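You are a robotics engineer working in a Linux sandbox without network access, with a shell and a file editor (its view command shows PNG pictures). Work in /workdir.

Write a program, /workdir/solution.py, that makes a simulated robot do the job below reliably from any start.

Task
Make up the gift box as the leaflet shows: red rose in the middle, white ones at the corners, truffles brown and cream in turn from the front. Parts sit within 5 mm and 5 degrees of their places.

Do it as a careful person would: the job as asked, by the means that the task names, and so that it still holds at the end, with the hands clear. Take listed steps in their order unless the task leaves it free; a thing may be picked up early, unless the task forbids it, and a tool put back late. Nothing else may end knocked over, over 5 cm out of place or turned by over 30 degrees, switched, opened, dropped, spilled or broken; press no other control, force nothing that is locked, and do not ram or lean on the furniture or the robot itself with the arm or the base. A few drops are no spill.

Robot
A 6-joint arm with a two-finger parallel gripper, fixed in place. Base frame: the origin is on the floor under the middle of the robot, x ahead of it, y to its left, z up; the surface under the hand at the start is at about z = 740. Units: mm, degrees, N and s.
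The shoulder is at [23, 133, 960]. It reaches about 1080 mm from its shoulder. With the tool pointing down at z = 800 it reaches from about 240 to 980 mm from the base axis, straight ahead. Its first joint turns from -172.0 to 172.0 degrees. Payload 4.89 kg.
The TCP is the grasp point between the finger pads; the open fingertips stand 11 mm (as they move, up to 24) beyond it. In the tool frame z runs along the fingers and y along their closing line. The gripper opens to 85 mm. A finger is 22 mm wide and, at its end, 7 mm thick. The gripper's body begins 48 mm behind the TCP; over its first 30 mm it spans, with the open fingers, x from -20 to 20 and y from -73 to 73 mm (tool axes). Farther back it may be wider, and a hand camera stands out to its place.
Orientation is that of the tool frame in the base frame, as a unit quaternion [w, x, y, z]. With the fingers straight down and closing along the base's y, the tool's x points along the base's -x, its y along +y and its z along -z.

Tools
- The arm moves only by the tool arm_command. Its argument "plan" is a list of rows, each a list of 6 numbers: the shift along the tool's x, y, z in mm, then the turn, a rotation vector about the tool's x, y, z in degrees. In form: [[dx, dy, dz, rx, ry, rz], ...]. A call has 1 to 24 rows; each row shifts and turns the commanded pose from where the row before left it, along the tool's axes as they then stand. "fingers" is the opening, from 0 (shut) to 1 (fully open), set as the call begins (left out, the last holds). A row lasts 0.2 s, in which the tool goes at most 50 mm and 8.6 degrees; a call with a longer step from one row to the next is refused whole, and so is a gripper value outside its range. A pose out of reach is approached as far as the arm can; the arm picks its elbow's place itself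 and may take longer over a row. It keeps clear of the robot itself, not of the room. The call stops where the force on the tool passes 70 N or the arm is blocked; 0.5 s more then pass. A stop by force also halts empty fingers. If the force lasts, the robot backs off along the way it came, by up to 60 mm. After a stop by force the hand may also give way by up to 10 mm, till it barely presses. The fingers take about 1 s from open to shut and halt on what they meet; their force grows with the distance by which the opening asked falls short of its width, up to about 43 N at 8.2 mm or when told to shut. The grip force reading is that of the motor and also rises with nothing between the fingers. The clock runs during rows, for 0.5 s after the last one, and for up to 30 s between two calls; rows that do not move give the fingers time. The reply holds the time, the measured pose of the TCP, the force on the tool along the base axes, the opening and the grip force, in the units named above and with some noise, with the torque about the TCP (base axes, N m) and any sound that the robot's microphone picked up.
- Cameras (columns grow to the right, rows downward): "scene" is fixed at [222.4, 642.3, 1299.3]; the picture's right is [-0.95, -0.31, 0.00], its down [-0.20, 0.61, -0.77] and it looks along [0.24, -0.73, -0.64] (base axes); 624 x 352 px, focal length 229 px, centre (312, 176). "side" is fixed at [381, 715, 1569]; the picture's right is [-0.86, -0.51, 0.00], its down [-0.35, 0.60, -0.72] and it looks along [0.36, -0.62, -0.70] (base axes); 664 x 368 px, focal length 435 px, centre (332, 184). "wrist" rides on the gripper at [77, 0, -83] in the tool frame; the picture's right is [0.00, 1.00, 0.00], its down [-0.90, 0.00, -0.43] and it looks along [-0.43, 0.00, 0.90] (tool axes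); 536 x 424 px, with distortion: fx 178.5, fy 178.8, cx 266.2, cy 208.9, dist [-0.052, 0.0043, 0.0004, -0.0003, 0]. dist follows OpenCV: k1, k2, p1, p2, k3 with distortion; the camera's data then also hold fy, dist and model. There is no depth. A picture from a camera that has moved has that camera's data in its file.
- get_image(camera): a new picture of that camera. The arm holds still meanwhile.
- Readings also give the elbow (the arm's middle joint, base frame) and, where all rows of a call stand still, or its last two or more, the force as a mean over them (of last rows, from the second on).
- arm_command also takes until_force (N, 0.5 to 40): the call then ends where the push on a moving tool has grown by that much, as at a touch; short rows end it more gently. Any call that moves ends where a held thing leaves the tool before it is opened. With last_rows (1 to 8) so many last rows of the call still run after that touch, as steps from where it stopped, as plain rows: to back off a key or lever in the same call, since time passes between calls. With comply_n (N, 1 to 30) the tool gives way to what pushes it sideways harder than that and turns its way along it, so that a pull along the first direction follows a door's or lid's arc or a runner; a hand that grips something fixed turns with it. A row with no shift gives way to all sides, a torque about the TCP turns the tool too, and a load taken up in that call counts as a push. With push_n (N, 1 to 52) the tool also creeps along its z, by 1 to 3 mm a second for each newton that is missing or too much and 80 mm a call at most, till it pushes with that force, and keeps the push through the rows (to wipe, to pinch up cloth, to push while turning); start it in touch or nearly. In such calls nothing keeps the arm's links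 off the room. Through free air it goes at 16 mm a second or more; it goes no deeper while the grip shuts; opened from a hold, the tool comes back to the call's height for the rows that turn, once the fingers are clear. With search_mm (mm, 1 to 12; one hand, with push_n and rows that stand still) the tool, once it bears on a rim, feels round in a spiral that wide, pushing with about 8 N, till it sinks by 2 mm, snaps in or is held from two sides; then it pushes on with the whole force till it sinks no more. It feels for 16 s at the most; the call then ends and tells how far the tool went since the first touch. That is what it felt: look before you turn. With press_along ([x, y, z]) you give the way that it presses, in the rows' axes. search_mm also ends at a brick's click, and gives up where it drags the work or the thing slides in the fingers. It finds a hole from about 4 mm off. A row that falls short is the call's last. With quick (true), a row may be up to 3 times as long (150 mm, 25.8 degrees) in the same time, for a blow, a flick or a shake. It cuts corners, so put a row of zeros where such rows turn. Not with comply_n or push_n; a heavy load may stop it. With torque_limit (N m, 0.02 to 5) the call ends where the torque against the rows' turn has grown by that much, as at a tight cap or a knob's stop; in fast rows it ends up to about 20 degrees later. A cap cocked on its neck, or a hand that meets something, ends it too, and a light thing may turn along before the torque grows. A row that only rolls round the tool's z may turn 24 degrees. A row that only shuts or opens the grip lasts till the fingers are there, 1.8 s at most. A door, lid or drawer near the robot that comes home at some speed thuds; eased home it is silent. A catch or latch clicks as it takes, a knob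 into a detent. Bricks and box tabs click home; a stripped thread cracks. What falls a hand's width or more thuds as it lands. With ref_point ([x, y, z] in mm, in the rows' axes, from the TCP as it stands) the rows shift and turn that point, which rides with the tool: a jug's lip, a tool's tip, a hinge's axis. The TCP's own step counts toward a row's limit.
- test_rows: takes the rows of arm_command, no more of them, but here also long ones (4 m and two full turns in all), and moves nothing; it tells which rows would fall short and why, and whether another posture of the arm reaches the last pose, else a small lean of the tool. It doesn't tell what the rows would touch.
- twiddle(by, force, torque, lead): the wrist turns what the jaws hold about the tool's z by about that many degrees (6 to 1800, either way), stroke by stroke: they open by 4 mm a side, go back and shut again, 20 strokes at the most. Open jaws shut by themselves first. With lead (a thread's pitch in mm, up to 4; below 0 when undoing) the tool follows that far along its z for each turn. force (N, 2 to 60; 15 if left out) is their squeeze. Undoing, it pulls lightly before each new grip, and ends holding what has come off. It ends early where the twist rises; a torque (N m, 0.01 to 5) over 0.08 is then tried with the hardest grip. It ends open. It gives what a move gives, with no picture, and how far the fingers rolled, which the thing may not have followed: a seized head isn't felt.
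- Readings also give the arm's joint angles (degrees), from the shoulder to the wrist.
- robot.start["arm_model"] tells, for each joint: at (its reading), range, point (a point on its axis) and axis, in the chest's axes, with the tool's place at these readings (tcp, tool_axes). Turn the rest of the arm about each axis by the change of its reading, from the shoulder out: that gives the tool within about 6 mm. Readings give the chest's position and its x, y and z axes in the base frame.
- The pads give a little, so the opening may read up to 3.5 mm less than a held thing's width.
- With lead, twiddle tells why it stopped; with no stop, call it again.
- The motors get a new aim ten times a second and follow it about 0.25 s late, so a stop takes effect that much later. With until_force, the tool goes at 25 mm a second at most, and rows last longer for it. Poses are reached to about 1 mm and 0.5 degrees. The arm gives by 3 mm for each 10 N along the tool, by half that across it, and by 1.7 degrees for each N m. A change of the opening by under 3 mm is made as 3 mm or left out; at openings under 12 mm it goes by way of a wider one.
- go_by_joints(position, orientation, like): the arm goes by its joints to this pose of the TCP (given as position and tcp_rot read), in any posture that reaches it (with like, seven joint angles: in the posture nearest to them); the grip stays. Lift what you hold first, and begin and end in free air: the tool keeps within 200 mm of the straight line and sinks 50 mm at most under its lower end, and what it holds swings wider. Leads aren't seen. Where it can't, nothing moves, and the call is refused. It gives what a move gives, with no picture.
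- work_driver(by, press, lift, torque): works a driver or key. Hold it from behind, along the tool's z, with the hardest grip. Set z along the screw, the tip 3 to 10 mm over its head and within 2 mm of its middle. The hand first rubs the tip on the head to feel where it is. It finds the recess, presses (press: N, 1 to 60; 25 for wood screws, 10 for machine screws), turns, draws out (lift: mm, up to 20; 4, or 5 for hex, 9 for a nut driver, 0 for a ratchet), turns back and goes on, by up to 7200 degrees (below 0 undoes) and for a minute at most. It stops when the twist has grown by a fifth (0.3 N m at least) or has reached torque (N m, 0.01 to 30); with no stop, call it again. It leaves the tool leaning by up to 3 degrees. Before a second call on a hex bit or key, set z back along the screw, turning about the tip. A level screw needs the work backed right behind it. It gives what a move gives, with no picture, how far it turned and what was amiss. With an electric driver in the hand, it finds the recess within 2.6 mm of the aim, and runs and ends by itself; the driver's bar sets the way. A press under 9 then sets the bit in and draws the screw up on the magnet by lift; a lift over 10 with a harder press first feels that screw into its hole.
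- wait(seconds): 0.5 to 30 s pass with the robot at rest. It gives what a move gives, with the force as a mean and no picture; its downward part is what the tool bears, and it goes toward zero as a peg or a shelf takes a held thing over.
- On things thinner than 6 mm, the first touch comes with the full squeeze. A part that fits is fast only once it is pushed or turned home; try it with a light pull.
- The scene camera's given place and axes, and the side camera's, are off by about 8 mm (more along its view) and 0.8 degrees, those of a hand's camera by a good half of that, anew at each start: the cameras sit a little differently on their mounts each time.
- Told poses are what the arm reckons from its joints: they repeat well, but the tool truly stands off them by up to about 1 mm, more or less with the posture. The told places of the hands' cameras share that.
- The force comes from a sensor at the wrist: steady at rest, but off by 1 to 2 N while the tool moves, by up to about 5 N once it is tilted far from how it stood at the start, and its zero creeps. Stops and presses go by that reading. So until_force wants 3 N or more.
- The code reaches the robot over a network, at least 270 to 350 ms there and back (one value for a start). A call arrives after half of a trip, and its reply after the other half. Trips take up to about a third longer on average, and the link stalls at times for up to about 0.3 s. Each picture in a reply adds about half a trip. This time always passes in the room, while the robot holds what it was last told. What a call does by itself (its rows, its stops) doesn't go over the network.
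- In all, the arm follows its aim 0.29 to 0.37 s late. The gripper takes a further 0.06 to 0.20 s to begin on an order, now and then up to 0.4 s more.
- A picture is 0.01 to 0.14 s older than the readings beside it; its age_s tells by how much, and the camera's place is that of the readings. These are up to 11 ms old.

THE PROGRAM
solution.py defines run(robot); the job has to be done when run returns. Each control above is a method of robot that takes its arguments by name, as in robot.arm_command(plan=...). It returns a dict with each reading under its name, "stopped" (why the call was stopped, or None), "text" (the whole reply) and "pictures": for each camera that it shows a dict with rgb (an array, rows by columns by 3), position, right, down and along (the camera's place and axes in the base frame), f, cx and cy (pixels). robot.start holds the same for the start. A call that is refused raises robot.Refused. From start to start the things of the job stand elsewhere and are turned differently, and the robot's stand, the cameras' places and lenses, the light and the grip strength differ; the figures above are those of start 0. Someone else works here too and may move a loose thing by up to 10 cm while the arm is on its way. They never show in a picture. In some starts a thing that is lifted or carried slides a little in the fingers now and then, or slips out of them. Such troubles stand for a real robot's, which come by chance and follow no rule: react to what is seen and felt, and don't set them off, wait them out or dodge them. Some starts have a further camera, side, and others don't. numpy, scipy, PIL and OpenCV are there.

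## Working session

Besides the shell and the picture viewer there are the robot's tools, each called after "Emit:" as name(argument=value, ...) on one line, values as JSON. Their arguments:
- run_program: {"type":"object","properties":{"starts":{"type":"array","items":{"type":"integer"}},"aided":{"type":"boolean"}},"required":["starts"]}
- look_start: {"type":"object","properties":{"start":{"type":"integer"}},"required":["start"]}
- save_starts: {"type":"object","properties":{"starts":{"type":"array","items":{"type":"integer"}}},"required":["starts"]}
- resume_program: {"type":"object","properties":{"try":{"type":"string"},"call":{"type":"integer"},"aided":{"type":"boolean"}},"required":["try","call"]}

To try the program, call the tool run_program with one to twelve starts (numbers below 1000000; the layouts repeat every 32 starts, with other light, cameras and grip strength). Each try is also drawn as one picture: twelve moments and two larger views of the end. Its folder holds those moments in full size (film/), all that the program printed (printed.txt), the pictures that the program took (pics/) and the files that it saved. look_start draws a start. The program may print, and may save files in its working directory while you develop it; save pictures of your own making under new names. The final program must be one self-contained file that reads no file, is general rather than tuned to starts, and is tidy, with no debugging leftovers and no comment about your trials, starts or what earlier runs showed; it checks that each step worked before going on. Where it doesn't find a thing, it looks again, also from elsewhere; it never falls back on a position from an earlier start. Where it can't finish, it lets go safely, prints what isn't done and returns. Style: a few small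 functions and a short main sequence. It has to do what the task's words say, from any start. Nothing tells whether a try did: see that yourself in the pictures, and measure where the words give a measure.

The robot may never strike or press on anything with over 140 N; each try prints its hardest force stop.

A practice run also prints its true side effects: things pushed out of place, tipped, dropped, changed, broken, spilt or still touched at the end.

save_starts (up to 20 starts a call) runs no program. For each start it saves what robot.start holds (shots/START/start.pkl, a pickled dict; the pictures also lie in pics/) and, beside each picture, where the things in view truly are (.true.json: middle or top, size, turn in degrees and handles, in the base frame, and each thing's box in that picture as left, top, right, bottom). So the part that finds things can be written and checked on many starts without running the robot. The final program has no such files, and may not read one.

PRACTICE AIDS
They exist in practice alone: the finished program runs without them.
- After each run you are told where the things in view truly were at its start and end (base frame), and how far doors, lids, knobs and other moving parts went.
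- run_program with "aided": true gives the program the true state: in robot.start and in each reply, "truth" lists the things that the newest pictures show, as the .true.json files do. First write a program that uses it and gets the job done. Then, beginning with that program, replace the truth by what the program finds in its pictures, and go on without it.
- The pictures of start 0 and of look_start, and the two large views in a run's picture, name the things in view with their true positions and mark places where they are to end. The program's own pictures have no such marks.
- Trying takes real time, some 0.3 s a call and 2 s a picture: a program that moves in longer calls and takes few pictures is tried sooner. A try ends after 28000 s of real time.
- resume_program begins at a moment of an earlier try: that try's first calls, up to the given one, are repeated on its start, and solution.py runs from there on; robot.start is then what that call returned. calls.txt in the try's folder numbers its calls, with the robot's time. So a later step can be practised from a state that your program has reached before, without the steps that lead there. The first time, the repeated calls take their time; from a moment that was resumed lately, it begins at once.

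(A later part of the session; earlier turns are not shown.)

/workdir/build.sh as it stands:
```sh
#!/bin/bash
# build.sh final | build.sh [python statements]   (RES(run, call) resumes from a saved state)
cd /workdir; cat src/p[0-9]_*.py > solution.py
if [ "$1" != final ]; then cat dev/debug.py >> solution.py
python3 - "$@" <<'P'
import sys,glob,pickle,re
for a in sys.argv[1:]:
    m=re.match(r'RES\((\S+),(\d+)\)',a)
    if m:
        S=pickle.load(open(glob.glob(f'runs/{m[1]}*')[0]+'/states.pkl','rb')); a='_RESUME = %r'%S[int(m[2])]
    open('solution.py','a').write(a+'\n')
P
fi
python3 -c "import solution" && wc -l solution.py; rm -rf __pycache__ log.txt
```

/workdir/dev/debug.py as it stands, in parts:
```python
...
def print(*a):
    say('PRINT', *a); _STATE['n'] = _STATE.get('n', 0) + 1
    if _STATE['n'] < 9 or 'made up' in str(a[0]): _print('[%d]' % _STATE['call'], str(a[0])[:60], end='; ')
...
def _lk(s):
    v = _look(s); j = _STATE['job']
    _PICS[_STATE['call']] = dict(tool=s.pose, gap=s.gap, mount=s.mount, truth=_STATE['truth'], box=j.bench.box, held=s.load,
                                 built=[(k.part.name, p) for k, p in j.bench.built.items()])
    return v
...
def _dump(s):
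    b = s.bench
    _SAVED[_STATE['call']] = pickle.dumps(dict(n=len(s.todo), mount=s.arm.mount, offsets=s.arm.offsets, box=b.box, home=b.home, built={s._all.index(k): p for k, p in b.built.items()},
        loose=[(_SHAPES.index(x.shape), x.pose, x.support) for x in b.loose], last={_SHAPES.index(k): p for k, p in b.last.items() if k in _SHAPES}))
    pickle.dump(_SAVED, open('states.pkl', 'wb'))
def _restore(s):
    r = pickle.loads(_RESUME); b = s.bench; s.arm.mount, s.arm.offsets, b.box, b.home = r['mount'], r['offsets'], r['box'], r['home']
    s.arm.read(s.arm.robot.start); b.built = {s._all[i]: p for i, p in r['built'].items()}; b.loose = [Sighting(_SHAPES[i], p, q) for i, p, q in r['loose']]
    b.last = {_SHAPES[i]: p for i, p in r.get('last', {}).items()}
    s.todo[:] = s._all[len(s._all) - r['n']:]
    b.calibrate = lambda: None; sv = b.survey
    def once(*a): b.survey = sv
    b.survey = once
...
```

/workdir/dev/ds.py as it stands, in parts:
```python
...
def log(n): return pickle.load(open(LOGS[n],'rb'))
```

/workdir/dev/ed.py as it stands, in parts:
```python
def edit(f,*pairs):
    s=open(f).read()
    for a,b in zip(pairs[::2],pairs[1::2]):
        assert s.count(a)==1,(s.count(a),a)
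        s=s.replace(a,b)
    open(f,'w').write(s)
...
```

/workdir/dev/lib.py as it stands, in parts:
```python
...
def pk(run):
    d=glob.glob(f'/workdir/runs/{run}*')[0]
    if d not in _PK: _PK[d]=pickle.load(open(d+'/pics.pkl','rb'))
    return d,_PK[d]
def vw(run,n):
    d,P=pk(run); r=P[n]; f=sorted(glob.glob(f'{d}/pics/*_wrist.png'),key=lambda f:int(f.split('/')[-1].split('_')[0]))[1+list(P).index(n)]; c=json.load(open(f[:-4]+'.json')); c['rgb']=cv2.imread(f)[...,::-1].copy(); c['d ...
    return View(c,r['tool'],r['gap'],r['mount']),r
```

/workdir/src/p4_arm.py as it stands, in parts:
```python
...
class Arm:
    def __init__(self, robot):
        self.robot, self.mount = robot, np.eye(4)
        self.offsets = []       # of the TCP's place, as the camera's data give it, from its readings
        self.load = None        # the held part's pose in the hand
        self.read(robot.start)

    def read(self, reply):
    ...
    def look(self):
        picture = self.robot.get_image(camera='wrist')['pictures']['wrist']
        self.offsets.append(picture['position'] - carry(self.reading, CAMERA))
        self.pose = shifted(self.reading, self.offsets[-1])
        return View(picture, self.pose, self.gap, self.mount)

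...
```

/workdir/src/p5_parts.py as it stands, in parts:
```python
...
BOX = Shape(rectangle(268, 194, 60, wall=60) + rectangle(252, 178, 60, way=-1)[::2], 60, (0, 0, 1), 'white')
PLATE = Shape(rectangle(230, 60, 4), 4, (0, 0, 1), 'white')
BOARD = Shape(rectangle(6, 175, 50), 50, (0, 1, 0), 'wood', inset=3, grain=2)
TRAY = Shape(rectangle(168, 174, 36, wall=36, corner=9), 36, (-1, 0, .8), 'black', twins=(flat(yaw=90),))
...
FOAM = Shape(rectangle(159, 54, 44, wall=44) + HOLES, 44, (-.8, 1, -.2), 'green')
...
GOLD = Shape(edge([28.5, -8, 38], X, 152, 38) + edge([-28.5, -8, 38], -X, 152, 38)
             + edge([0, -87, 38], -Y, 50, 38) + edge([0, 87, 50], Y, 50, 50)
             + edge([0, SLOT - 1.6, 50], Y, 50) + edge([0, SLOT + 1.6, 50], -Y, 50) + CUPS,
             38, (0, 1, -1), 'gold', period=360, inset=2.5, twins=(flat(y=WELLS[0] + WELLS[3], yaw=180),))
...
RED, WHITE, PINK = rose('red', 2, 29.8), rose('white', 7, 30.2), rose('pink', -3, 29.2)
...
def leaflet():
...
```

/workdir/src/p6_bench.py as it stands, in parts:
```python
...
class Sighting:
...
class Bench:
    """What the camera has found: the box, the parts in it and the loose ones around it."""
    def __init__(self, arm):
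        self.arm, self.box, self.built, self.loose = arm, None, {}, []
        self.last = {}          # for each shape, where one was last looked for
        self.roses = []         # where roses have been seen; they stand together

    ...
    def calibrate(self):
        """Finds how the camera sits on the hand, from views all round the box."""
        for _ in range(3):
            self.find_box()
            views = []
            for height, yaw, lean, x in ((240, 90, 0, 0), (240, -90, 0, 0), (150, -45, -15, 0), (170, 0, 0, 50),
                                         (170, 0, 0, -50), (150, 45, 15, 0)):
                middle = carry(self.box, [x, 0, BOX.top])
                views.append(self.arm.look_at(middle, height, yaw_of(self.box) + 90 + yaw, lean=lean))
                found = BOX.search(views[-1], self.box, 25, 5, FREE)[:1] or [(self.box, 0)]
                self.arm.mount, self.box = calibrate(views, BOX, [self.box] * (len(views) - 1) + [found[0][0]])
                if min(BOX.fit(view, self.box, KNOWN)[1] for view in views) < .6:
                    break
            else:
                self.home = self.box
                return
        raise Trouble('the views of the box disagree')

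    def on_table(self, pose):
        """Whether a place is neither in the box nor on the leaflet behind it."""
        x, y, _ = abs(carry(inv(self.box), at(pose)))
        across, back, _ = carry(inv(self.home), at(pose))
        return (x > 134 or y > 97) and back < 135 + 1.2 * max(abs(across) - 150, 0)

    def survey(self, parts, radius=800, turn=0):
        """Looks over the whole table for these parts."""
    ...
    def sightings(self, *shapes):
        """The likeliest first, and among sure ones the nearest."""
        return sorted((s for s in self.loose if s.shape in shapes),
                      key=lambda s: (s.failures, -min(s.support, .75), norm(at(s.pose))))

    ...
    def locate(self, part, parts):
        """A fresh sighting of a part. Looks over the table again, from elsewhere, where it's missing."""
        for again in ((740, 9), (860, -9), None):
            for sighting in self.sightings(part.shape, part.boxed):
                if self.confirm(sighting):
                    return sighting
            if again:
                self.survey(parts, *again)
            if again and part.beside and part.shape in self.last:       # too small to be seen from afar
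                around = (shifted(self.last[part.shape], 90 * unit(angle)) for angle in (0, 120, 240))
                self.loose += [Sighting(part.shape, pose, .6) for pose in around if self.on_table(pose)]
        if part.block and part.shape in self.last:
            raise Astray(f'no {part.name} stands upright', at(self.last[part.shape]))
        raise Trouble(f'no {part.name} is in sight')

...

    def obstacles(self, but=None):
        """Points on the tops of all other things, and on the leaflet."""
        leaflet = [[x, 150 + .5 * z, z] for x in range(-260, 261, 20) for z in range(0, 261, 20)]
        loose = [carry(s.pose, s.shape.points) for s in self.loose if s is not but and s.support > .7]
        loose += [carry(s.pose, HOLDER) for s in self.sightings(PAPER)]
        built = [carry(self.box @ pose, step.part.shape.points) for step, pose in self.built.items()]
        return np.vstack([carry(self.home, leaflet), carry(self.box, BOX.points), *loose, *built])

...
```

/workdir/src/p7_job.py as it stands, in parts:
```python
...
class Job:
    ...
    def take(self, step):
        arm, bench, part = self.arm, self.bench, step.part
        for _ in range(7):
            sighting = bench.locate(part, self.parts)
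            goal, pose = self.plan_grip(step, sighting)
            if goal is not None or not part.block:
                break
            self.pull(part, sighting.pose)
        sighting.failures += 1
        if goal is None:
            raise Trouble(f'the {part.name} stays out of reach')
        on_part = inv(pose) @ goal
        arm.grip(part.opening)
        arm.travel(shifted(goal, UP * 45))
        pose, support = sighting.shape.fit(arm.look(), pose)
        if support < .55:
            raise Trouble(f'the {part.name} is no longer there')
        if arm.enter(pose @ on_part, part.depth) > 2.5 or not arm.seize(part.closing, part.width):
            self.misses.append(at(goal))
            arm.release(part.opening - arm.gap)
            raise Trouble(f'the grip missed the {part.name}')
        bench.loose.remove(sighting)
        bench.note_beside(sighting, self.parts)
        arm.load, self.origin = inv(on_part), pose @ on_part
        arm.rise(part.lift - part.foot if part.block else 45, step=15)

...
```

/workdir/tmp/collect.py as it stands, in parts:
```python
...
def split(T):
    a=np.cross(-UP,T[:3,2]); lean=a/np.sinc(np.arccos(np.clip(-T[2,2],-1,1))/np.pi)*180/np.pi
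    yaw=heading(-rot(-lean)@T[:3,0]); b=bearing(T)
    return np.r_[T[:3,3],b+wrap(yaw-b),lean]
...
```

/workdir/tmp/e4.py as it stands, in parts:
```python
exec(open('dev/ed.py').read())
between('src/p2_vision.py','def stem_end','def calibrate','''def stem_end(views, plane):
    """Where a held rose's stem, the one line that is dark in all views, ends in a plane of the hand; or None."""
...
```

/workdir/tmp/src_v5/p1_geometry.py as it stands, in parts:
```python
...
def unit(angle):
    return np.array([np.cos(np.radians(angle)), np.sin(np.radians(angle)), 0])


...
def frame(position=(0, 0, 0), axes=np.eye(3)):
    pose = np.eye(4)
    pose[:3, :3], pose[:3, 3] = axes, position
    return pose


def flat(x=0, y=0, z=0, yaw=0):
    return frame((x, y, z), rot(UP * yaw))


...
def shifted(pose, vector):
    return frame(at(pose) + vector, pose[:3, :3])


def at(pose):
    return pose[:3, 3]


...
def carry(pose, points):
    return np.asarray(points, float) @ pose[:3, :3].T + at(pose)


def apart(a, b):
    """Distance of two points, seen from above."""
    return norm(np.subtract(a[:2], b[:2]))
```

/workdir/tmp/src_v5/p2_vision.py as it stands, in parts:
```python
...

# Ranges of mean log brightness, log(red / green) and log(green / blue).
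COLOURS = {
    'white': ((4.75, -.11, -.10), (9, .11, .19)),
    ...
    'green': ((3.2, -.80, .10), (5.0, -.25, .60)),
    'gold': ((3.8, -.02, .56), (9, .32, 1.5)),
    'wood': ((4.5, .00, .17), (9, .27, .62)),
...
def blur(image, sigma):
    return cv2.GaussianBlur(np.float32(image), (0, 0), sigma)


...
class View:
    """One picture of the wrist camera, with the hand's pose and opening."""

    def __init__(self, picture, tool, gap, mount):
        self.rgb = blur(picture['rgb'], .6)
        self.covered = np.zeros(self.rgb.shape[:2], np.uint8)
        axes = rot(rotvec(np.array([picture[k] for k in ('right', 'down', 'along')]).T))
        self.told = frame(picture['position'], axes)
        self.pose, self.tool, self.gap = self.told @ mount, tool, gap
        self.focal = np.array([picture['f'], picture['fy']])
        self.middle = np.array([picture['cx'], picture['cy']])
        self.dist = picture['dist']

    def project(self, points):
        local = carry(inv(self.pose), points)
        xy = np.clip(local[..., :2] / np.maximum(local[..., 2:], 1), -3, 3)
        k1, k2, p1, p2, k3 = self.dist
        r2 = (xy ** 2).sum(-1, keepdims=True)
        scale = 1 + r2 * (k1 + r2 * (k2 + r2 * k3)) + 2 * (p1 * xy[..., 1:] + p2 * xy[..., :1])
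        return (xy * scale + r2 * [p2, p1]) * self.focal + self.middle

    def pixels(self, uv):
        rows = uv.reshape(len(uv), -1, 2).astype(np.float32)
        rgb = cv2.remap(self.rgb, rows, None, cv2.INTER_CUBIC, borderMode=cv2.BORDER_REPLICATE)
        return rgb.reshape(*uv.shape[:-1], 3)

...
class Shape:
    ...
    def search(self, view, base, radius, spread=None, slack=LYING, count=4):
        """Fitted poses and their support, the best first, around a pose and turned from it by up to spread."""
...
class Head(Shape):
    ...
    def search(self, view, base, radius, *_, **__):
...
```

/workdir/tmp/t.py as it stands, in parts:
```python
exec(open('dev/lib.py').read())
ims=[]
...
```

View /workdir/tmp/a.png

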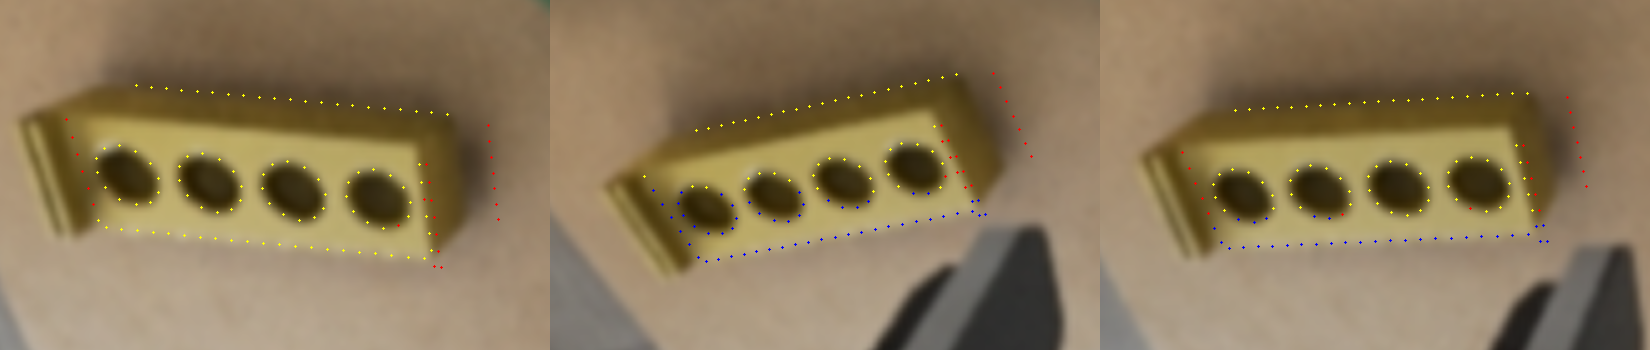

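```bash
cd /workdir && cat > tmp/e.py <<'E'
exec(open('dev/ed.py').read())
edit('src/p2_vision.py',
"""    def __init__(self, picture, tool, gap, mount):
        self.rgb = blur(picture['rgb'], .6)
""","""    def __init__(self, picture, tool, gap, mount, gains):
        self.rgb = blur(picture['rgb'] * gains, .6)
""",
"""# Ranges of mean log brightness, log(red / green) and log(green / blue).
""","""# Ranges of mean log brightness, log(red / green) and log(green / blue), with the box's paint balanced to PAINT.
PAINT = np.array([220, 220, 212])
""")
edit('src/p4_arm.py',
"""        self.robot, self.mount = robot, np.eye(4)
""","""        self.robot, self.mount, self.gains = robot, np.eye(4), np.ones(3)
""",
"View(picture, self.pose, self.gap, self.mount)","View(picture, self.pose, self.gap, self.mount, self.gains)")
edit('src/p6_bench.py',
'''        """Finds how the camera sits on the hand, from views all round the box."""''',
'''        """Finds how the camera sits on the hand and its colour cast, from views all round the box."""''',
"""                self.home = self.box
""","""                paint = [view.pixels(view.project(carry(self.box, BOX.patches))) for view in views]
                self.home, self.arm.gains = self.box, (PAINT / np.median(np.vstack(paint), axis=0)) ** 1.2
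""")
edit('dev/lib.py',"""    return View(c,r['tool'],r['gap'],r['mount']),r""","""    return View(c,r['tool'],r['gap'],r['mount'],gains(run) if bal else 1),r
_G={}
def gains(run):
    d,P=pk(run)
    if d not in _G:
        ks=sorted(P); _G[d]=P[ks[-1]].get('gains')
        if _G[d] is None:
            box=P[ks[10]]['box']; T=[]
            for n in ks[1:7]:
                v,r=vw(run,n,0); v.pose=v.told@P[ks[10]]['mount']; T.append(v.pixels(v.project(carry(box,BOX.patches))))
            _G[d]=(PAINT/np.median(np.vstack(T),axis=0))**1.2
    return _G[d]""","def vw(run,n):","def vw(run,n,bal=1):")
edit('dev/debug.py',"dict(tool=s.pose, gap=s.gap,","dict(gains=s.gains, tool=s.pose, gap=s.gap,",
"dict(n=len(s.todo), mount","dict(gains=s.arm.gains, n=len(s.todo), mount",
"    s.arm.read(s.arm.robot.start);","    s.arm.gains = r.get('gains', np.ones(3)); s.arm.read(s.arm.robot.start);")
E
python3 tmp/e.py
cat > dev/surv.py <<'E'
exec(open('dev/lib.py').read())
# best support of each true thing in the first survey of each aided run
import re,warnings,multiprocessing as mp; warnings.simplefilter('ignore'); cv2.setNumThreads(1)
exec(sys.argv[2] if len(sys.argv)>2 else '')
SH={'divider':[BOARD],'liner':[TRAY],'bar':[FOAM],'insert':[GOLD],'rose':[RED.shape,WHITE.shape,PINK.shape]}
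FOOT={'divider':6,'liner':0,'bar':0,'insert':0,'rose':5}
def one(d):
    P=pk(d[5:])[1]; ks=sorted(P); L=open(d+'/log.txt').read(); end=int(re.search(r'\[(\d+) \d+s\]   survey',L)[1]); ks=[k for k in ks if k<=end][-5:]
    T={}
    for k in ks:
        for t in P[k]['truth']: T[(t['name'],round(t['centre'][0]/20),round(t['centre'][1]/20))]=t
    V=[vw(d[5:],k)[0] for k in ks]; out=[]
    for t in T.values():
        n=t['name'].split()[-1]
        if n not in SH or (len(sys.argv)>1 and sys.argv[1] not in n and sys.argv[1]!='-'): continue
        base=flat(*t['centre'][:2],740+FOOT[n]); near=sorted(V,key=lambda v:apart(at(v.pose),at(base)))[:3]
        s=sorted([max([(q,S.colour) for S in SH[n] for p,q in S.search(v,base,30) if apart(at(p),at(base))<22] or [(0,'')]) for v in near])
        out.append((d[-3:],n,s[-1][1],round(s[-1][0],2),round(s[-2][0],2)))
    return out
D={}
for d in sorted(glob.glob('runs/0[2-9]*_*')):
    try: P=pk(d[5:])[1]; ks=sorted(P); assert P[ks[0]]['box'] is None and P[ks[11]]['truth'] and 'survey' in open(d+'/log.txt').read()
    except Exception: continue
    D[d.split('start')[1]]=d
R=sum(mp.Pool(2).map(one,list(D.values())),[]); print(len(D),'starts')
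for n in SH:
    r=sorted([x for x in R if x[1]==n],key=lambda x:x[3])
    if r: print(n,len(r),'pct',np.percentile([x[3] for x in r],[5,25,50]),' '.join('%s:%s%.2f/%.2f'%(x[0],x[2][:1],x[3],x[4]) for x in r[:9]))
E
time python3 dev/surv.py
```

```text
53 starts
divider 53 pct [0.97 1.   1.  ] t58:0.00/0.00 t70:w0.93/0.93 t94:w0.96/0.93 134:w0.98/0.96 169:w0.98/0.86 t43:w1.00/1.00 t44:w1.00/0.90 t45:w1.00/1.00 t46:w1.00/1.00
liner 53 pct [0.74 0.8  0.86] t58:b0.04/0.00 t70:b0.72/0.62 123:b0.73/0.73 t62:b0.74/0.65 149:b0.74/0.72 t88:b0.76/0.62 125:b0.76/0.73 t46:b0.78/0.75 t49:b0.78/0.74
bar 159 pct [0.91 0.95 0.97] t58:0.00/0.00 t58:0.00/0.00 t58:0.00/0.00 t68:g0.82/0.78 t93:g0.86/0.00 t44:g0.88/0.80 t93:g0.90/0.66 t46:g0.91/0.84 t66:g0.91/0.90
insert 53 pct [0.31 0.69 0.9 ] t58:g0.18/0.13 184:g0.29/0.19 t67:g0.30/0.00 152:g0.31/0.17 t65:g0.33/0.10 t62:g0.46/0.00 t48:g0.48/0.23 t59:g0.52/0.00 120:g0.52/0.33
rose 477 pct [0.99 1.   1.  ] t52:0.00/0.00 t58:0.00/0.00 t58:0.00/0.00 t58:0.00/0.00 t58:0.00/0.00 t85:p0.51/0.00 t70:w0.54/0.00 t68:w0.57/0.42 134:w0.57/0.00
real	1m33.432s
user	2m51.220s
sys	0m1.331s
```

```bash
cd /workdir && python3 dev/surv.py insert "COLOURS['gold']=((3.8,-.02,.3),(9,.22,1.5))"; python3 dev/surv.py insert "COLOURS['gold']=((3.8,-.02,.25),(9,.27,1.5))"; grep -m3 "find_box\|calibrate\|PRINT" $(ls -d runs/0*_start58 | tail -1)/log.txt | cut -c1-150; ls -d runs/0*_start58 runs/0*_start52
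```

```text
53 starts
insert 53 pct [0.75 0.88 0.92] t58:g0.22/0.21 143:g0.70/0.44 t51:g0.74/0.69 t65:g0.75/0.60 120:g0.79/0.77 184:g0.79/0.77 t64:g0.82/0.68 t69:g0.82/0.80 t44:g0.83/0.38
53 starts
insert 53 pct [0.76 0.85 0.92] t58:g0.25/0.23 143:g0.68/0.65 t51:g0.74/0.70 t50:g0.78/0.69 120:g0.79/0.77 t69:g0.81/0.80 t64:g0.82/0.68 t65:g0.82/0.75 184:g0.82/0.76
[4 7s]   find_box -> None (489.1 -944.8 740.0 y-90.7)
[12 29s]   find_box -> None (793.6 -87.7 740.0 y-104.2)
[25 56s]   calibrate -> None (799.7 -85.2 740.0 y-103.4)[ 1.7  7.5 -3.5][-0.5  0.6 -0.6]
runs/023_start52
runs/027_start58
```

```bash
cd /workdir && sed -i "s/'gold': ((3.8, -.02, .56), (9, .32, 1.5))/'gold': ((3.8, -.02, .30), (9, .22, 1.5))/" src/p2_vision.py && cat > dev/surv2.py <<'E'
exec(open('dev/lib.py').read())
# replay of the first survey: misses and false sightings
import re,warnings,multiprocessing as mp; warnings.simplefilter('ignore'); cv2.setNumThreads(1)
exec(sys.argv[1] if len(sys.argv)>1 else '')
def one(d):
    P=pk(d[5:])[1]; ks=sorted(P); L=open(d+'/log.txt').read(); end=int(re.search(r'\[(\d+) \d+s\]   survey',L)[1]); ks=[k for k in ks if k<=end][-5:]
    T={}
    for k in ks:
        for t in P[k]['truth']: T[(t['name'],round(t['centre'][0]/20),round(t['centre'][1]/20))]=t
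    V=iter([vw(d[5:],k)[0] for k in ks])
    class A:
        def look_at(s,*a,**k): return next(V)
    b=Bench(A()); b.box=b.home=P[ks[0]]['box']; b.survey([s.part for s in leaflet()]); out=[]
    N={BOARD:'divider',TRAY:'liner',FOAM:'bar',GOLD:'insert',RED.shape:'rose',WHITE.shape:'rose',PINK.shape:'rose'}
    for s in b.loose:
        if s.shape in N and not any(N[s.shape] in t['name'] and apart(t['centre'],at(s.pose))<25 for t in T.values()): out.append('+%s%.2f(%d,%d)'%(s.shape.colour,s.support,*at(s.pose)[:2]))
    for t in T.values():
        n=t['name'].split()[-1]
        if n!='box' and not any(N.get(s.shape)==n and apart(t['centre'],at(s.pose))<25 for s in b.loose): out.append('-%s(%d,%d)'%(n,*t['centre'][:2]))
    if not b.sightings(PLATE): out.append('-plate')
    return d[5:].replace('_start',':')+' '+' '.join(out) if out else None
D={}
for d in sorted(glob.glob('runs/0[2-9]*_*')):
    try: P=pk(d[5:])[1]; ks=sorted(P); assert P[ks[0]]['box'] is None and P[ks[11]]['truth'] and 'survey' in open(d+'/log.txt').read() and not d.endswith('t58')
    except Exception: continue
    D[d.split('start')[1]]=d
print(len(D),*filter(None,mp.Pool(2).map(one,list(D.values()))),sep='\n')
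E
time python3 dev/surv2.py
```

```text
Still running in the background as job /tmp/bash_jobs.1000/97a1cc08aca9 (pid 11188).
```

```bash
cat /tmp/bash_jobs.1000/97a1cc08aca9/std*
```

```text
real	14m33.393s
user	26m48.400s
sys	0m8.878s
52
020:43 +wood0.55(556,243) +wood0.84(627,-665) +wood0.60(669,-665) +wood0.59(543,-452)
023:44 +wood0.54(543,158)
020:45 +wood0.63(594,-121) +wood0.68(610,-662) +wood0.56(496,-246)
020:46 +wood0.63(715,176) +white0.75(687,55) +wood0.59(635,-96)
023:48 +wood0.51(509,291) +wood0.77(501,-302) +wood0.54(502,-255) +wood0.54(775,-656)
023:49 +white0.75(638,153) +white0.56(638,239) +wood0.49(504,406) +wood0.79(743,-562)
023:50 +wood0.53(502,-231) +wood0.62(502,-332)
023:52 +wood0.67(747,294) +wood0.54(645,63) +wood0.53(604,-86) +gold0.72(621,-412) +wood0.82(674,-611) +wood0.73(783,-610) +wood0.65(590,-526) +wood0.60(720,-611) +wood0.52(590,-294) -rose(923,288)
023:54 +white0.74(691,160)
023:55 +wood0.58(688,375) +wood0.62(782,-558) +wood0.55(553,-292)
027:57 +white0.71(719,87) +wood0.64(758,271) +wood0.55(640,-88)
027:59 +wood0.68(256,-904) +gold0.73(88,-662)
027:62 +white0.75(676,-138) +wood0.54(695,77) +wood0.54(466,-251) +wood0.67(319,-820) +wood0.61(397,-898) +gold0.74(182,-606)
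027:63 +wood0.67(683,400) +wood0.72(792,-507) +wood0.65(641,-508) +wood0.61(555,-156)
027:66 +wood0.54(546,232) +wood0.66(619,4) +wood0.62(773,-563) +wood0.63(634,-564) -bar(1016,-376)
027:72 +wood0.62(738,-234) +wood0.64(178,-973)
028:64 +wood0.52(590,138) +wood0.53(549,344) +wood0.58(562,-54) +wood0.89(636,-565) +wood0.82(698,-564)
028:65 +wood0.55(737,-660)
028:67 +wood0.52(510,312) +wood0.67(539,-33) +wood0.50(519,-78) +wood0.57(504,-239)
028:68 +white0.77(727,124) +white0.51(549,432) +wood0.54(647,-57) -rose(871,309)
028:69 +wood0.59(591,-199)
028:70 +wood0.54(512,248) +wood0.52(534,-140) +wood0.53(501,-327) -rose(621,157)
029:104 +wood0.79(24,-852) +wood0.56(101,-929)
029:85 +wood0.53(550,-185) +wood0.65(478,-250) +wood0.70(271,-519) +wood0.61(277,-782) +wood0.87(141,-694) +wood0.59(169,-723) -rose(977,-133)
029:88 +wood0.75(609,-472) +wood0.60(-246,-855) +gold0.50(-128,-465)
029:91 +wood0.57(563,-198) +wood0.56(208,-848) +wood0.89(39,-728) +wood0.86(88,-776) +wood0.74(140,-827)
029:92 +wood0.65(746,257) +wood0.57(666,4) +wood0.74(653,-680) +wood0.55(695,-680)
029:93 +wood0.61(655,-635)
029:94 +wood0.61(696,77) +wood0.60(817,5) +wood0.53(324,-816) +wood0.65(243,-785) +wood0.53(233,-428) +wood0.72(132,-676)
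029:98 +wood0.60(560,-50) +wood0.74(615,-589) +wood0.69(659,-588)
032:120 +wood0.59(720,-571) +wood0.63(-256,-776) +gold0.55(-130,-462)
032:123 +wood0.73(117,-808) +wood0.67(164,-855) +wood0.88(46,-738)
032:125 +wood0.64(646,-63) +wood0.63(593,-251) +wood0.57(845,-605) +wood0.54(787,-605) +wood0.89(656,-636) +wood0.59(571,-550)
032:126 +wood0.62(696,76) +wood0.57(464,-251) +gold0.51(182,-605) +wood0.78(140,-685) +wood0.65(215,-760)
032:130 +wood0.70(644,-587)
032:136 +wood0.69(40,-870) +wood0.67(129,-869) +wood0.59(100,-931)
035:133 +wood0.60(589,-194) +wood0.94(620,-572) +wood0.60(604,-728)
035:134 +wood0.55(532,-136) +wood0.76(562,-682) -rose(621,157)
035:137 +wood0.64(754,-702) +wood0.70(646,-729) +wood0.60(603,-729)
035:143 +wood0.63(723,339) +wood0.58(666,61) +wood0.73(688,-31) +wood0.52(809,-603) +wood0.85(657,-634) +wood0.56(704,-633)
035:149 +wood0.77(198,-747) +wood0.60(115,-665) +wood0.60(156,-705)
035:152 -bar(72,-844)
035:154 +wood0.71(517,-646)
043:156 +wood0.73(747,258) +wood0.58(672,23) +wood0.55(648,-86) +wood0.58(827,-651)
043:162 +wood0.59(618,-586)
043:168 +wood0.58(657,-112) +wood0.56(628,-141) +wood0.63(727,-243) +wood0.57(456,-410) +wood0.59(362,-430) +wood0.55(247,-533) +wood0.53(281,-500) +wood0.54(188,-592) +wood0.75(69,-899) +wood0.69(21,-852) +wood0.58(99,-930)
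043:169 +wood0.66(516,-643)
043:175 +wood0.69(720,326) +wood0.57(605,-98) +wood0.68(685,-21) +wood0.60(678,-604) +wood0.59(720,-604)
043:188 +wood0.58(748,243) +wood0.66(653,-681)
043:189 +wood0.62(605,-173) +wood0.65(723,-609)
```

```bash
cd /workdir && awk -F'[][ ]' '$2>=172 && $2<=212' runs/043_start189/log.txt | cut -c1-190 | head -40; echo;  awk -F'[][ ]' '$2>=300 && $2<=372' runs/043_start156/log.txt | cut -c1-170 | grep -v "fit white\|fit gold" | head -50
```

```text
[172 411s]     fit white by (0.2 -0.0 0.0 y0.0) 0.98
[172 411s]     fit green by (1.3 -0.6 0.3 y-0.0 t0.8) 0.94
[172 411s]     fit green by (1.5 -0.6 0.0 y0.0) 0.94
[172 411s]   see_built v foam bar [4. 4. 0. 0. 0. 4.] -> True (-36.8 -0.6 12.0 y0.0)
[172 411s] INSTALL insert
[174 416s]     search gold [[(678.0 -491.9 740.0 y-8.0) 0.86] [(678.0 -491.9 740.0 y-8.0) 0.84] [(683.4 -453.6 740.0 y-8.0) 0.62]]
[174 416s]   plan_grip insert gold(678.0 -491.9 740.0 y-8.0)1.00 -> [(677.0 -499.2 788.2 y172.0) (678.0 -491.9 740.0 y-8.0)] 
[175 419s]    grip 30.0 -> 29.7 f0.1 F[-0.1, 0.5, 0.6]
[177 423s]     fit gold by (0.4 -0.8 0.0 y-0.0) 0.87
[182 435s]    STOP stopped in row 20: the force on the tool changed by as much   [676.1, -498.1, 790.7] [-0.2, 0.1, 1.3] [0.01, -0.04, 0.0] 29.7
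[182 435s]   enter (677.3 -500.0 788.2 y172.0) 14 -> 2.59 
[183 436s]    grip 30.0 -> 29.7 f0.1 F[0.1, 0.2, 1.0]
[184 438s] PRINT insert: the grip missed the insert
[186 440s]     search gold [[(678.1 -492.4 740.0 y-7.9) 0.88] [(678.1 -492.4 740.0 y-7.9) 0.88] [(676.1 -507.3 740.0 y172.1) 0.50]]
[186 440s]   plan_grip insert gold(678.1 -492.4 740.0 y-7.9)1.00 -> [(677.1 -499.7 788.2 y172.1) (678.1 -492.4 740.0 y-7.9)] 
[187 442s]    grip 30.0 -> 29.7 f0.0 F[-0.3, -0.1, 0.4]
[189 445s]     fit gold by (0.5 -0.5 0.0 y-0.1) 0.86
[191 453s]    STOP stopped in row 19: the force on the tool changed by as much   [676.0, -498.7, 790.8] [0.0, 0.4, 1.0] [-0.02, 0.0, 0.0] 29.7
[191 453s]   enter (677.5 -500.2 788.2 y172.0) 14 -> 2.69 
[192 454s]    grip 30.0 -> 29.7 f0.2 F[-0.1, 0.4, 0.9]
[193 456s] PRINT insert: the grip missed the insert
[195 458s]     search gold [[(678.1 -492.3 740.0 y-7.9) 0.91] [(678.1 -492.3 740.0 y-7.9) 0.91] [(676.0 -507.0 740.0 y172.0) 0.48]]
[195 458s]   plan_grip insert gold(678.1 -492.3 740.0 y-7.9)1.00 -> [(677.1 -499.6 788.2 y172.1) (678.1 -492.3 740.0 y-7.9)] 
[196 460s]    grip 30.0 -> 29.7 f0.1 F[0.3, 0.6, 0.8]
[198 463s]     fit gold by (0.2 -0.3 0.0 y-0.1) 0.88
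[203 474s]    STOP stopped in row 19: the force on the tool changed by as much   [676.6, -498.8, 790.6] [0.5, -0.1, 1.1] [0.02, 0.04, 0.01] 29.7
[203 474s]   enter (677.2 -499.9 788.2 y171.9) 14 -> 2.49 
[204 476s]    grip 0.0 -> 16.3 f37.7 F[0.1, -0.2, 2.2]
[205 478s] PUT insert
[207 481s]     fit white by (-0.0 0.1 0.0 y-0.1) 1.00

[300 694s]    grip 20.0 -> 19.5 f0.1 F[-0.1, -0.1, 0.9]
[302 698s]     search pale [[(623.1 -46.3 746.5 y-13.5) 0.99]]
[302 698s]     fit pale by (-0.0 -0.0 0.0 y0.0) 1.00
[307 709s]   enter (622.7 -38.0 810.8 y-102.3) 20 -> -0.08 
[308 711s]    grip 0.0 -> 1.5 f29.9 F[0.1, -0.2, 0.8]
[309 712s] PUT card
[311 715s]   see_built v insert -> True (96.1 -0.3 8.0 y-0.5)
[317 728s]    STOP stopped in row 9: the force on the tool changed by as much a  [913.3, -135.6, 863.0] [0.0, -0.4, 1.6] [0.1, -0.05, 0.0] 1.5
[317 728s]   enter (912.8 -134.8 848.3 y-93.4) 14 -> 14.51 
[320 731s]   see_built v insert -> False (96.1 -0.3 8.0 y-0.5)
[326 744s]    STOP stopped in row 9: the force on the tool changed by as much a  [914.0, -134.2, 863.0] [-0.5, -0.7, 1.4] [0.1, -0.1, -0.01] 1.5
[326 744s]   enter (913.7 -133.9 848.3 y-93.4) 14 -> 14.51 
[329 746s]   see_built v insert -> True (96.0 -0.2 8.0 y-0.5)
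[335 759s]    STOP stopped in row 9: the force on the tool changed by as much a  [912.6, -135.6, 862.8] [-0.1, -0.2, 1.8] [0.06, 0.0, -0.02] 1.5
[335 759s]   enter (912.0 -135.3 848.3 y-93.4) 14 -> 14.32 
[338 762s]   see_built v insert -> True (96.3 -0.1 8.0 y-0.6)
[344 774s]    STOP stopped in row 6: the force on the tool changed by as much a  [913.8, -137.1, 864.9] [0.1, -0.8, 1.5] [0.06, 0.02, 0.0] 1.5
[344 774s]   enter (913.9 -135.7 848.3 y-93.5) 14 -> 16.42 
[347 776s]   see_built v insert -> False (96.3 -0.1 8.0 y-0.6)
[353 789s]    STOP stopped in row 9: the force on the tool changed by as much a  [912.1, -136.0, 863.0] [-0.3, -0.6, 1.1] [0.08, -0.08, 0.0] 1.5
[353 789s]   enter (912.4 -133.9 848.3 y-93.5) 14 -> 14.52 
[354 791s] PRINT card: the card does not go in
[354 791s] PUT card
[356 792s]   see_built v insert -> True (95.8 -0.1 8.0 y-0.6)
[362 807s]    STOP stopped in row 20: the force on the tool changed by as much   [913.7, -135.9, 850.9] [0.9, -0.6, 1.7] [0.08, 0.12, 0.0] 1.5
[362 807s]   enter (912.9 -134.6 848.3 y-93.5) 14 -> 2.42 
[363 809s]    grip 13.5 -> 14.0 f0.1 F[0.6, -0.6, 0.9]
[364 811s] INSPECT card
[366 815s]     fit pale by (0.1 -0.0 0.1 y-0.0) 1.00
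[366 815s]     fit pale by (0.3 -0.0 0.0 y-0.1) 1.00
[366 815s]   see_built v card [4. 4. 0. 0. 0. 4.] -> True (96.6 80.7 46.0 y89.4)
[366 815s] INSTALL red rose
[368 818s]     search red [[(922.2 165.3 745.0 y-126.0) 0.88]]
[368 818s]   plan_grip red rose red(922.2 165.3 745.0 y-126.0)1.00 -> [(922.2 165.3 832.3 y56.0) (922.2 165.3 745.0 y-126.0)] 
[369 820s]    grip 52.0 -> 52.0 f0.0 F[0.4, -0.3, 0.5]
[371 826s]     fit red by (0.0 0.0 0.0 y-0.0) 1.00
```

```bash
cd /workdir && cat > dev/enters.py <<'E'
import glob,re,sys,collections,numpy as np
S=collections.defaultdict(list)
for d in sorted(sum((glob.glob(f'runs/{a}*') for a in sys.argv[1:]),[])):
    try: L=open(d+'/log.txt').read().split('\n')
    except Exception: continue
    part=mode=None
    for l in L:
        m=re.search(r'\] (INSTALL|PUT|INSPECT|LIFT|SET_DOWN) ([a-z ]+)',l)
        if m: part,mode=m[2].strip().split()[-1],m[1]
        if 'plan_grip' in l: mode='INSTALL'
        m=re.search(r'enter \(.*\) \d+ -> ([-\d.]+)',l)
        if m and mode in('INSTALL','PUT'): S[part,mode].append((float(m[1]),d[5:].replace('_start',':')))
for k,v in sorted(S.items()):
    x=np.array([a for a,_ in v]); print(*k,len(x),np.percentile(x,[0,10,50,90]).round(1),' '.join('%.1f@%s'%a for a in sorted(v)[::-1][:(14 if k[1]=='PUT' else 4)] if a[0]>2))
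E
python3 dev/enters.py 02[6-9] 03[0-5] 043
```

```text
Traceback (most recent call last):
  File "/workdir/dev/enters.py", line 13, in <module>
    for k,v in sorted(S.items()):
               ~~~~~~^^^^^^^^^^^
TypeError: '<' not supported between instances of 'str' and 'NoneType'
```

```bash
cd /workdir && sed -i "s/part=mode=None/part=mode='-'/" dev/enters.py && python3 dev/enters.py 02[6-9] 03[0-5] 043
```

```text
- INSTALL 29 [-1.2 -1.   0.2  1.6] 
bar INSTALL 90 [-1.7 -1.1 -0.5  0.3] 
card INSTALL 21 [-0.8 -0.6 -0.2  0.4] 
card PUT 35 [ 1.6  2.1  3.  15.5] 16.5@035:149 16.4@043:156 16.3@035:149 16.2@035:149 14.5@043:156 14.5@043:156 14.5@043:156 14.4@035:149 14.3@043:156 14.2@029:104 14.2@035:133 14.1@029:104 14.0@035:133 13.6@043:162
divider INSTALL 54 [-1.2 -1.  -0.2  1.1] 
divider PUT 29 [0.8 1.2 2.1 3.5] 3.7@043:188 3.6@035:133 3.6@028:70 3.4@029:93 2.9@035:152 2.9@035:137 2.9@032:123 2.8@035:134 2.8@032:130 2.6@043:156 2.5@043:175 2.4@043:168 2.3@043:162 2.2@028:65
insert INSTALL 33 [0.8 1.  1.5 2.4] 2.7@043:189 2.6@043:189 2.5@043:189 2.4@035:149
insert PUT 20 [3.8 3.9 4.6 9.4] 9.7@032:123 9.4@032:130 9.4@043:168 7.2@032:126 5.3@043:189 4.9@035:137 4.9@029:104 4.7@043:188 4.7@032:136 4.7@043:169 4.6@043:175 4.5@029:85 4.4@029:93 4.4@035:133
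liner INSTALL 68 [-1.7 -0.8 -0.  33.7] 36.4@035:152 35.9@035:152 35.6@035:152 34.2@035:152
liner PUT 23 [-1.1 -0.5  0.5  1.3] 2.1@043:189
rose INSTALL 188 [-1.8 -1.   0.2  1. ] 
rose PUT 192 [0.4 1.2 2.5 3.7] 46.6@029:93 45.9@035:137 44.9@032:130 44.7@035:137 44.6@032:126 44.6@035:137 44.4@035:137 44.4@043:162 44.2@032:136 44.2@035:149 44.1@035:154 44.1@043:162 44.0@035:137 43.4@032:126
truffle PUT 88 [-1.1 -0.7  0.2  1. ] 
```

```bash
cd /workdir && cat > tmp/e.py <<'E'
exec(open('dev/ed.py').read())
edit('src/p6_bench.py',
"""                self.survey(parts, *again)
            if again and part.beside and part.shape in self.last:       # too small to be seen from afar
                around = (shifted(self.last[part.shape], 90 * unit(angle)) for angle in (0, 120, 240))
                self.loose += [Sighting(part.shape, pose, .6) for pose in around if self.on_table(pose)]
""","""                self.survey(parts, *again)
                self.note_around(part, 3 * again[1])
""",
"""    def obstacles(self, but=None):
""",'''    def note_around(self, part, turn):
        """Notes guesses for a small part, which is easily missed from afar: among the roses, or near its last spot."""
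        if isinstance(part.shape, Head) and self.roses:
            middle = frame(np.median(self.roses, axis=0))
        elif part.beside and part.shape in self.last:
            middle = self.last[part.shape]
        else:
            return
        guesses = (shifted(middle, 75 * unit(turn + angle)) for angle in (0, 120, 240))
        self.loose += [Sighting(part.shape, pose, .4) for pose in guesses if self.on_table(pose)]

    def obstacles(self, but=None):
''')
edit('src/p7_job.py',"part.depth) > 2.5 or","part.depth) > 4 or")
E
python3 tmp/e.py; grep -n "INSTALL insert" runs/043_start184/log.txt; ./build.sh "RES(043_start184,215)" _LAST=7
```

```text
128:[215 525s] INSTALL insert
1404 solution.py
```

Emit:
resume_program(try="043_start184", call=215, aided=true)

```text
start 184: the program ran to its end; ended at 726 s after 87 calls; force stops 0; side effects: none; picture: runs/045_start184/film.png
truly, at the start (base frame, mm): wooden gift box middle [342.0, -592.0, 770.0], turned -175.0 degrees; plywood divider middle [285.0, -401.0, 771.0], turned -71.0 degrees; plastic liner middle [89.0, -474.0, 758.0], turned 180.0 degrees; foam bar middle [124.0, -657.0, 762.0], turned -89.0 degrees; foam bar middle [72.0, -844.0, 762.0], turned 88.0 degrees; foam bar middle [-66.0, -729.0, 762.0], turned -131.0 degrees; short rose middle [696.0, -553.0, 795.0], turned -165.0 degrees; short rose middle [717.0, -626.0, 795.0], turned -125.0 degrees; short rose middle [532.0, -518.0, 795.0], turned -85.0 degrees; short rose middle [551.0, -589.0, 795.0], turned -45.0 degrees; short rose middle [568.0, -666.0, 795.0], turned -5.0 degrees; short rose middle [676.0, -477.0, 795.0], turned 35.0 degrees; short rose middle [642.0, -643.0, 795.0], turned 75.0 degrees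; short rose middle [603.0, -498.0, 795.0], turned 115.0 degrees; short rose middle [622.0, -572.0, 795.0], turned 155.0 degrees; truffle insert middle [-131.0, -504.0, 765.0], turned -3.0 degrees
truly, at the end (base frame, mm): wooden gift box middle [342.0, -592.0, 770.0], turned -175.0 degrees; plywood divider middle [286.0, -597.0, 773.0], turned 5.0 degrees; plastic liner middle [382.0, -588.0, 766.0], turned -175.0 degrees; foam bar middle [376.0, -534.0, 774.0], turned -175.0 degrees; foam bar middle [380.0, -589.0, 774.0], turned -174.0 degrees; foam bar middle [386.0, -644.0, 774.0], turned -174.0 degrees; short rose middle [696.0, -553.0, 795.0], turned -165.0 degrees; short rose middle [717.0, -626.0, 795.0], turned -125.0 degrees; short rose middle [532.0, -518.0, 795.0], turned -85.0 degrees; short rose middle [551.0, -589.0, 795.0], turned -45.0 degrees; short rose middle [568.0, -666.0, 795.0], turned -5.0 degrees; short rose middle [676.0, -477.0, 795.0], turned 35.0 degrees; short rose middle [642.0, -643.0, 795.0], turned 75.0 degrees; short rose middle [603.0, -498.0, 795.0], turned 115.0 degrees; short rose middle [622.0, -572.0, 795.0], turned 155.0 degrees; truffle insert middle [247.0, -600.0, 773.0], turned -175.0 degrees
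[86] Stopped, because dev stop. Not done:;
```

```bash
cd /workdir && cut -c1-200 runs/045_start184/log.txt | grep -v "fit white" | head -48
```

```text
[0 0s] INSTALL insert
[10 554s]   survey [insert brown truffle cream truffle] 740 9 -> None brown(623.3 -388.1 743.5 y0.8)1.00 brown(565.3 -388.9 743.5 y0.8)1.00 pale(681.3 -387.2 743.5 y0.8)1.00 pale(507.3 -389.7 743.5 y0
[12 559s]     search gold [[(-130.8 -505.6 740.0 y-2.6) 0.50] [(-130.5 -505.4 740.0 y-3.1) 0.48] [(-131.4 -521.0 740.0 y177.7) 0.39]]
[14 562s]     search gold [[(-129.5 -505.2 740.0 y-2.5) 0.98] [(-129.6 -505.2 740.0 y-2.6) 0.97] [(-131.9 -558.5 740.0 y177.5) 0.69]]
[14 562s]   plan_grip insert gold(-129.5 -505.2 740.0 y-2.5)1.00 -> [None None] 
[14 562s] PULL insert (-129.5 -505.2 740.0 y-2.5)
[15 565s]    grip 0.0 -> 0.0 f29.4 F[1.0, 1.7, -0.6]
[15 565s]    lean goal (-116.4 -510.1 872.3 y-125.1 t54.0) tw -148
[19 579s]    STOP stopped in row 12: the force on the tool changed by as much   [-153.3, -494.7, 797.5] [-0.3, 0.6, 0.7] [0.02, 0.1, 0.05] 0.0
[23 587s]     search gold [[(-64.6 -529.9 740.0 y-2.6) 0.86] [(-64.6 -530.0 740.0 y-2.6) 0.83] [(-67.1 -583.2 740.0 y177.4) 0.59]]
[25 589s]     search gold [[(-65.0 -530.1 740.0 y-2.5) 0.89] [(-65.0 -530.2 740.0 y-2.5) 0.87] [(-67.5 -583.1 740.0 y177.3) 0.54]]
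[25 589s]   plan_grip insert gold(-65.0 -530.1 740.0 y-2.5)1.00 -> [None None] 
[25 589s] PULL insert (-65.0 -530.1 740.0 y-2.5)
[26 590s]    grip 0.0 -> 0.0 f30.2 F[0.7, 1.1, 0.6]
[26 590s]    lean goal (-55.1 -532.4 878.1 y-123.3 t34.0) tw -155
[29 599s]    STOP stopped in row 15: the force on the tool changed by as much   [-94.3, -522.0, 798.5] [0.0, 0.0, 0.9] [0.02, 0.02, 0.02] 0.0
[33 606s]     search gold [[(5.7 -546.0 740.0 y-2.7) 0.88] [(5.7 -546.0 740.0 y-2.7) 0.88] [(5.0 -560.6 740.0 y177.3) 0.46]]
[35 608s]     search gold [[(5.7 -546.2 740.0 y-2.8) 0.89] [(5.7 -546.2 740.0 y-2.8) 0.88] [(5.0 -560.8 740.0 y177.2) 0.47]]
[35 608s]   plan_grip insert gold(5.7 -546.2 740.0 y-2.8)1.00 -> [None None] 
[35 608s] PULL insert (5.7 -546.2 740.0 y-2.8)
[36 610s]    grip 0.0 -> 0.0 f29.4 F[0.9, 1.3, -0.4]
[36 610s]    lean goal (15.0 -547.1 879.0 y-116.5 t30.0) tw -157
[39 619s]    STOP stopped in row 16: the force on the tool changed by as much   [-23.9, -542.1, 798.9] [0.0, -0.2, 0.0] [0.04, 0.11, 0.01] 0.0
[43 626s]     search gold [[(75.7 -552.4 740.0 y-2.8) 0.91] [(75.7 -552.4 740.0 y-2.7) 0.90] [(75.0 -567.3 740.0 y177.2) 0.49]]
[45 629s]     search gold [[(75.5 -552.6 740.0 y-2.8) 0.89] [(75.5 -552.6 740.0 y-2.8) 0.88] [(74.8 -567.3 740.0 y177.2) 0.47]]
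[45 629s]   plan_grip insert gold(75.5 -552.6 740.0 y-2.8)1.00 -> [(75.2 -560.0 788.2 y-2.8) (75.5 -552.6 740.0 y-2.8)] 
[46 632s]    grip 30.0 -> 30.0 f0.2 F[1.3, 0.6, 0.0]
[49 641s]     fit gold by (-0.0 -0.1 0.0 y0.1) 0.90
[54 652s]    STOP stopped in row 20: the force on the tool changed by as much   [75.6, -558.7, 789.1] [0.2, 1.2, 0.1] [-0.14, 0.01, 0.01] 30.0
[54 652s]   enter (75.1 -560.1 788.2 y-2.7) 14 -> 1.29 
[55 654s]    grip 0.0 -> 16.4 f37.0 F[0.1, 1.1, 1.5]
[56 656s] PUT insert
[62 674s]    STOP stopped in row 24: the force on the tool changed by as much   [246.6, -591.6, 797.8] [1.1, 0.8, 0.9] [-0.06, 0.15, 0.01] 16.4
[62 674s]   enter (245.8 -593.7 794.2 y-174.6) 54 -> 3.99 
[63 675s]    grip 27.4 -> 27.6 f0.0 F[0.9, 0.6, 0.2]
[64 676s] INSPECT insert
[66 679s]     fit gold by (-0.1 -1.1 -1.8 y-0.0 t1.0) 0.87
[66 679s]     fit gold by (-0.6 -1.5 0.0 y0.1) 0.86
[66 679s]   see_built v insert [4. 4. 0. 0. 0. 4.] -> True (94.4 -1.5 8.0 y0.1)
[66 679s] INSTALL brown truffle
[68 684s]     search brown [[(565.7 -390.0 743.5 y0.8) 1.00] [(623.3 -389.2 743.5 y0.8) 0.92] [(597.1 -511.2 743.5 y0.8) 0.26]]
[68 684s]   plan_grip brown truffle brown(565.7 -390.0 743.5 y0.8)1.00 -> [(565.7 -390.0 781.0 y90.8) (565.7 -390.0 743.5 y-179.2)] 
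[69 685s]    grip 38.0 -> 38.4 f0.1 F[0.6, 1.3, -0.3]
[71 690s]     fit brown by (-0.3 -0.3 0.0 y0.0) 1.00
[74 699s]   enter (565.9 -389.6 781.0 y90.8) 16.50 -> 0.42 
[75 701s]    grip 21.0 -> 26.0 f17.6 F[0.6, 1.1, 0.7]
[76 702s] PUT brown truffle
[78 706s]     fit gold by (0.1 -0.1 0.0 y-0.0) 0.58
```

```bash
cd /workdir && ./build.sh
```

```text
1402 solution.py
```

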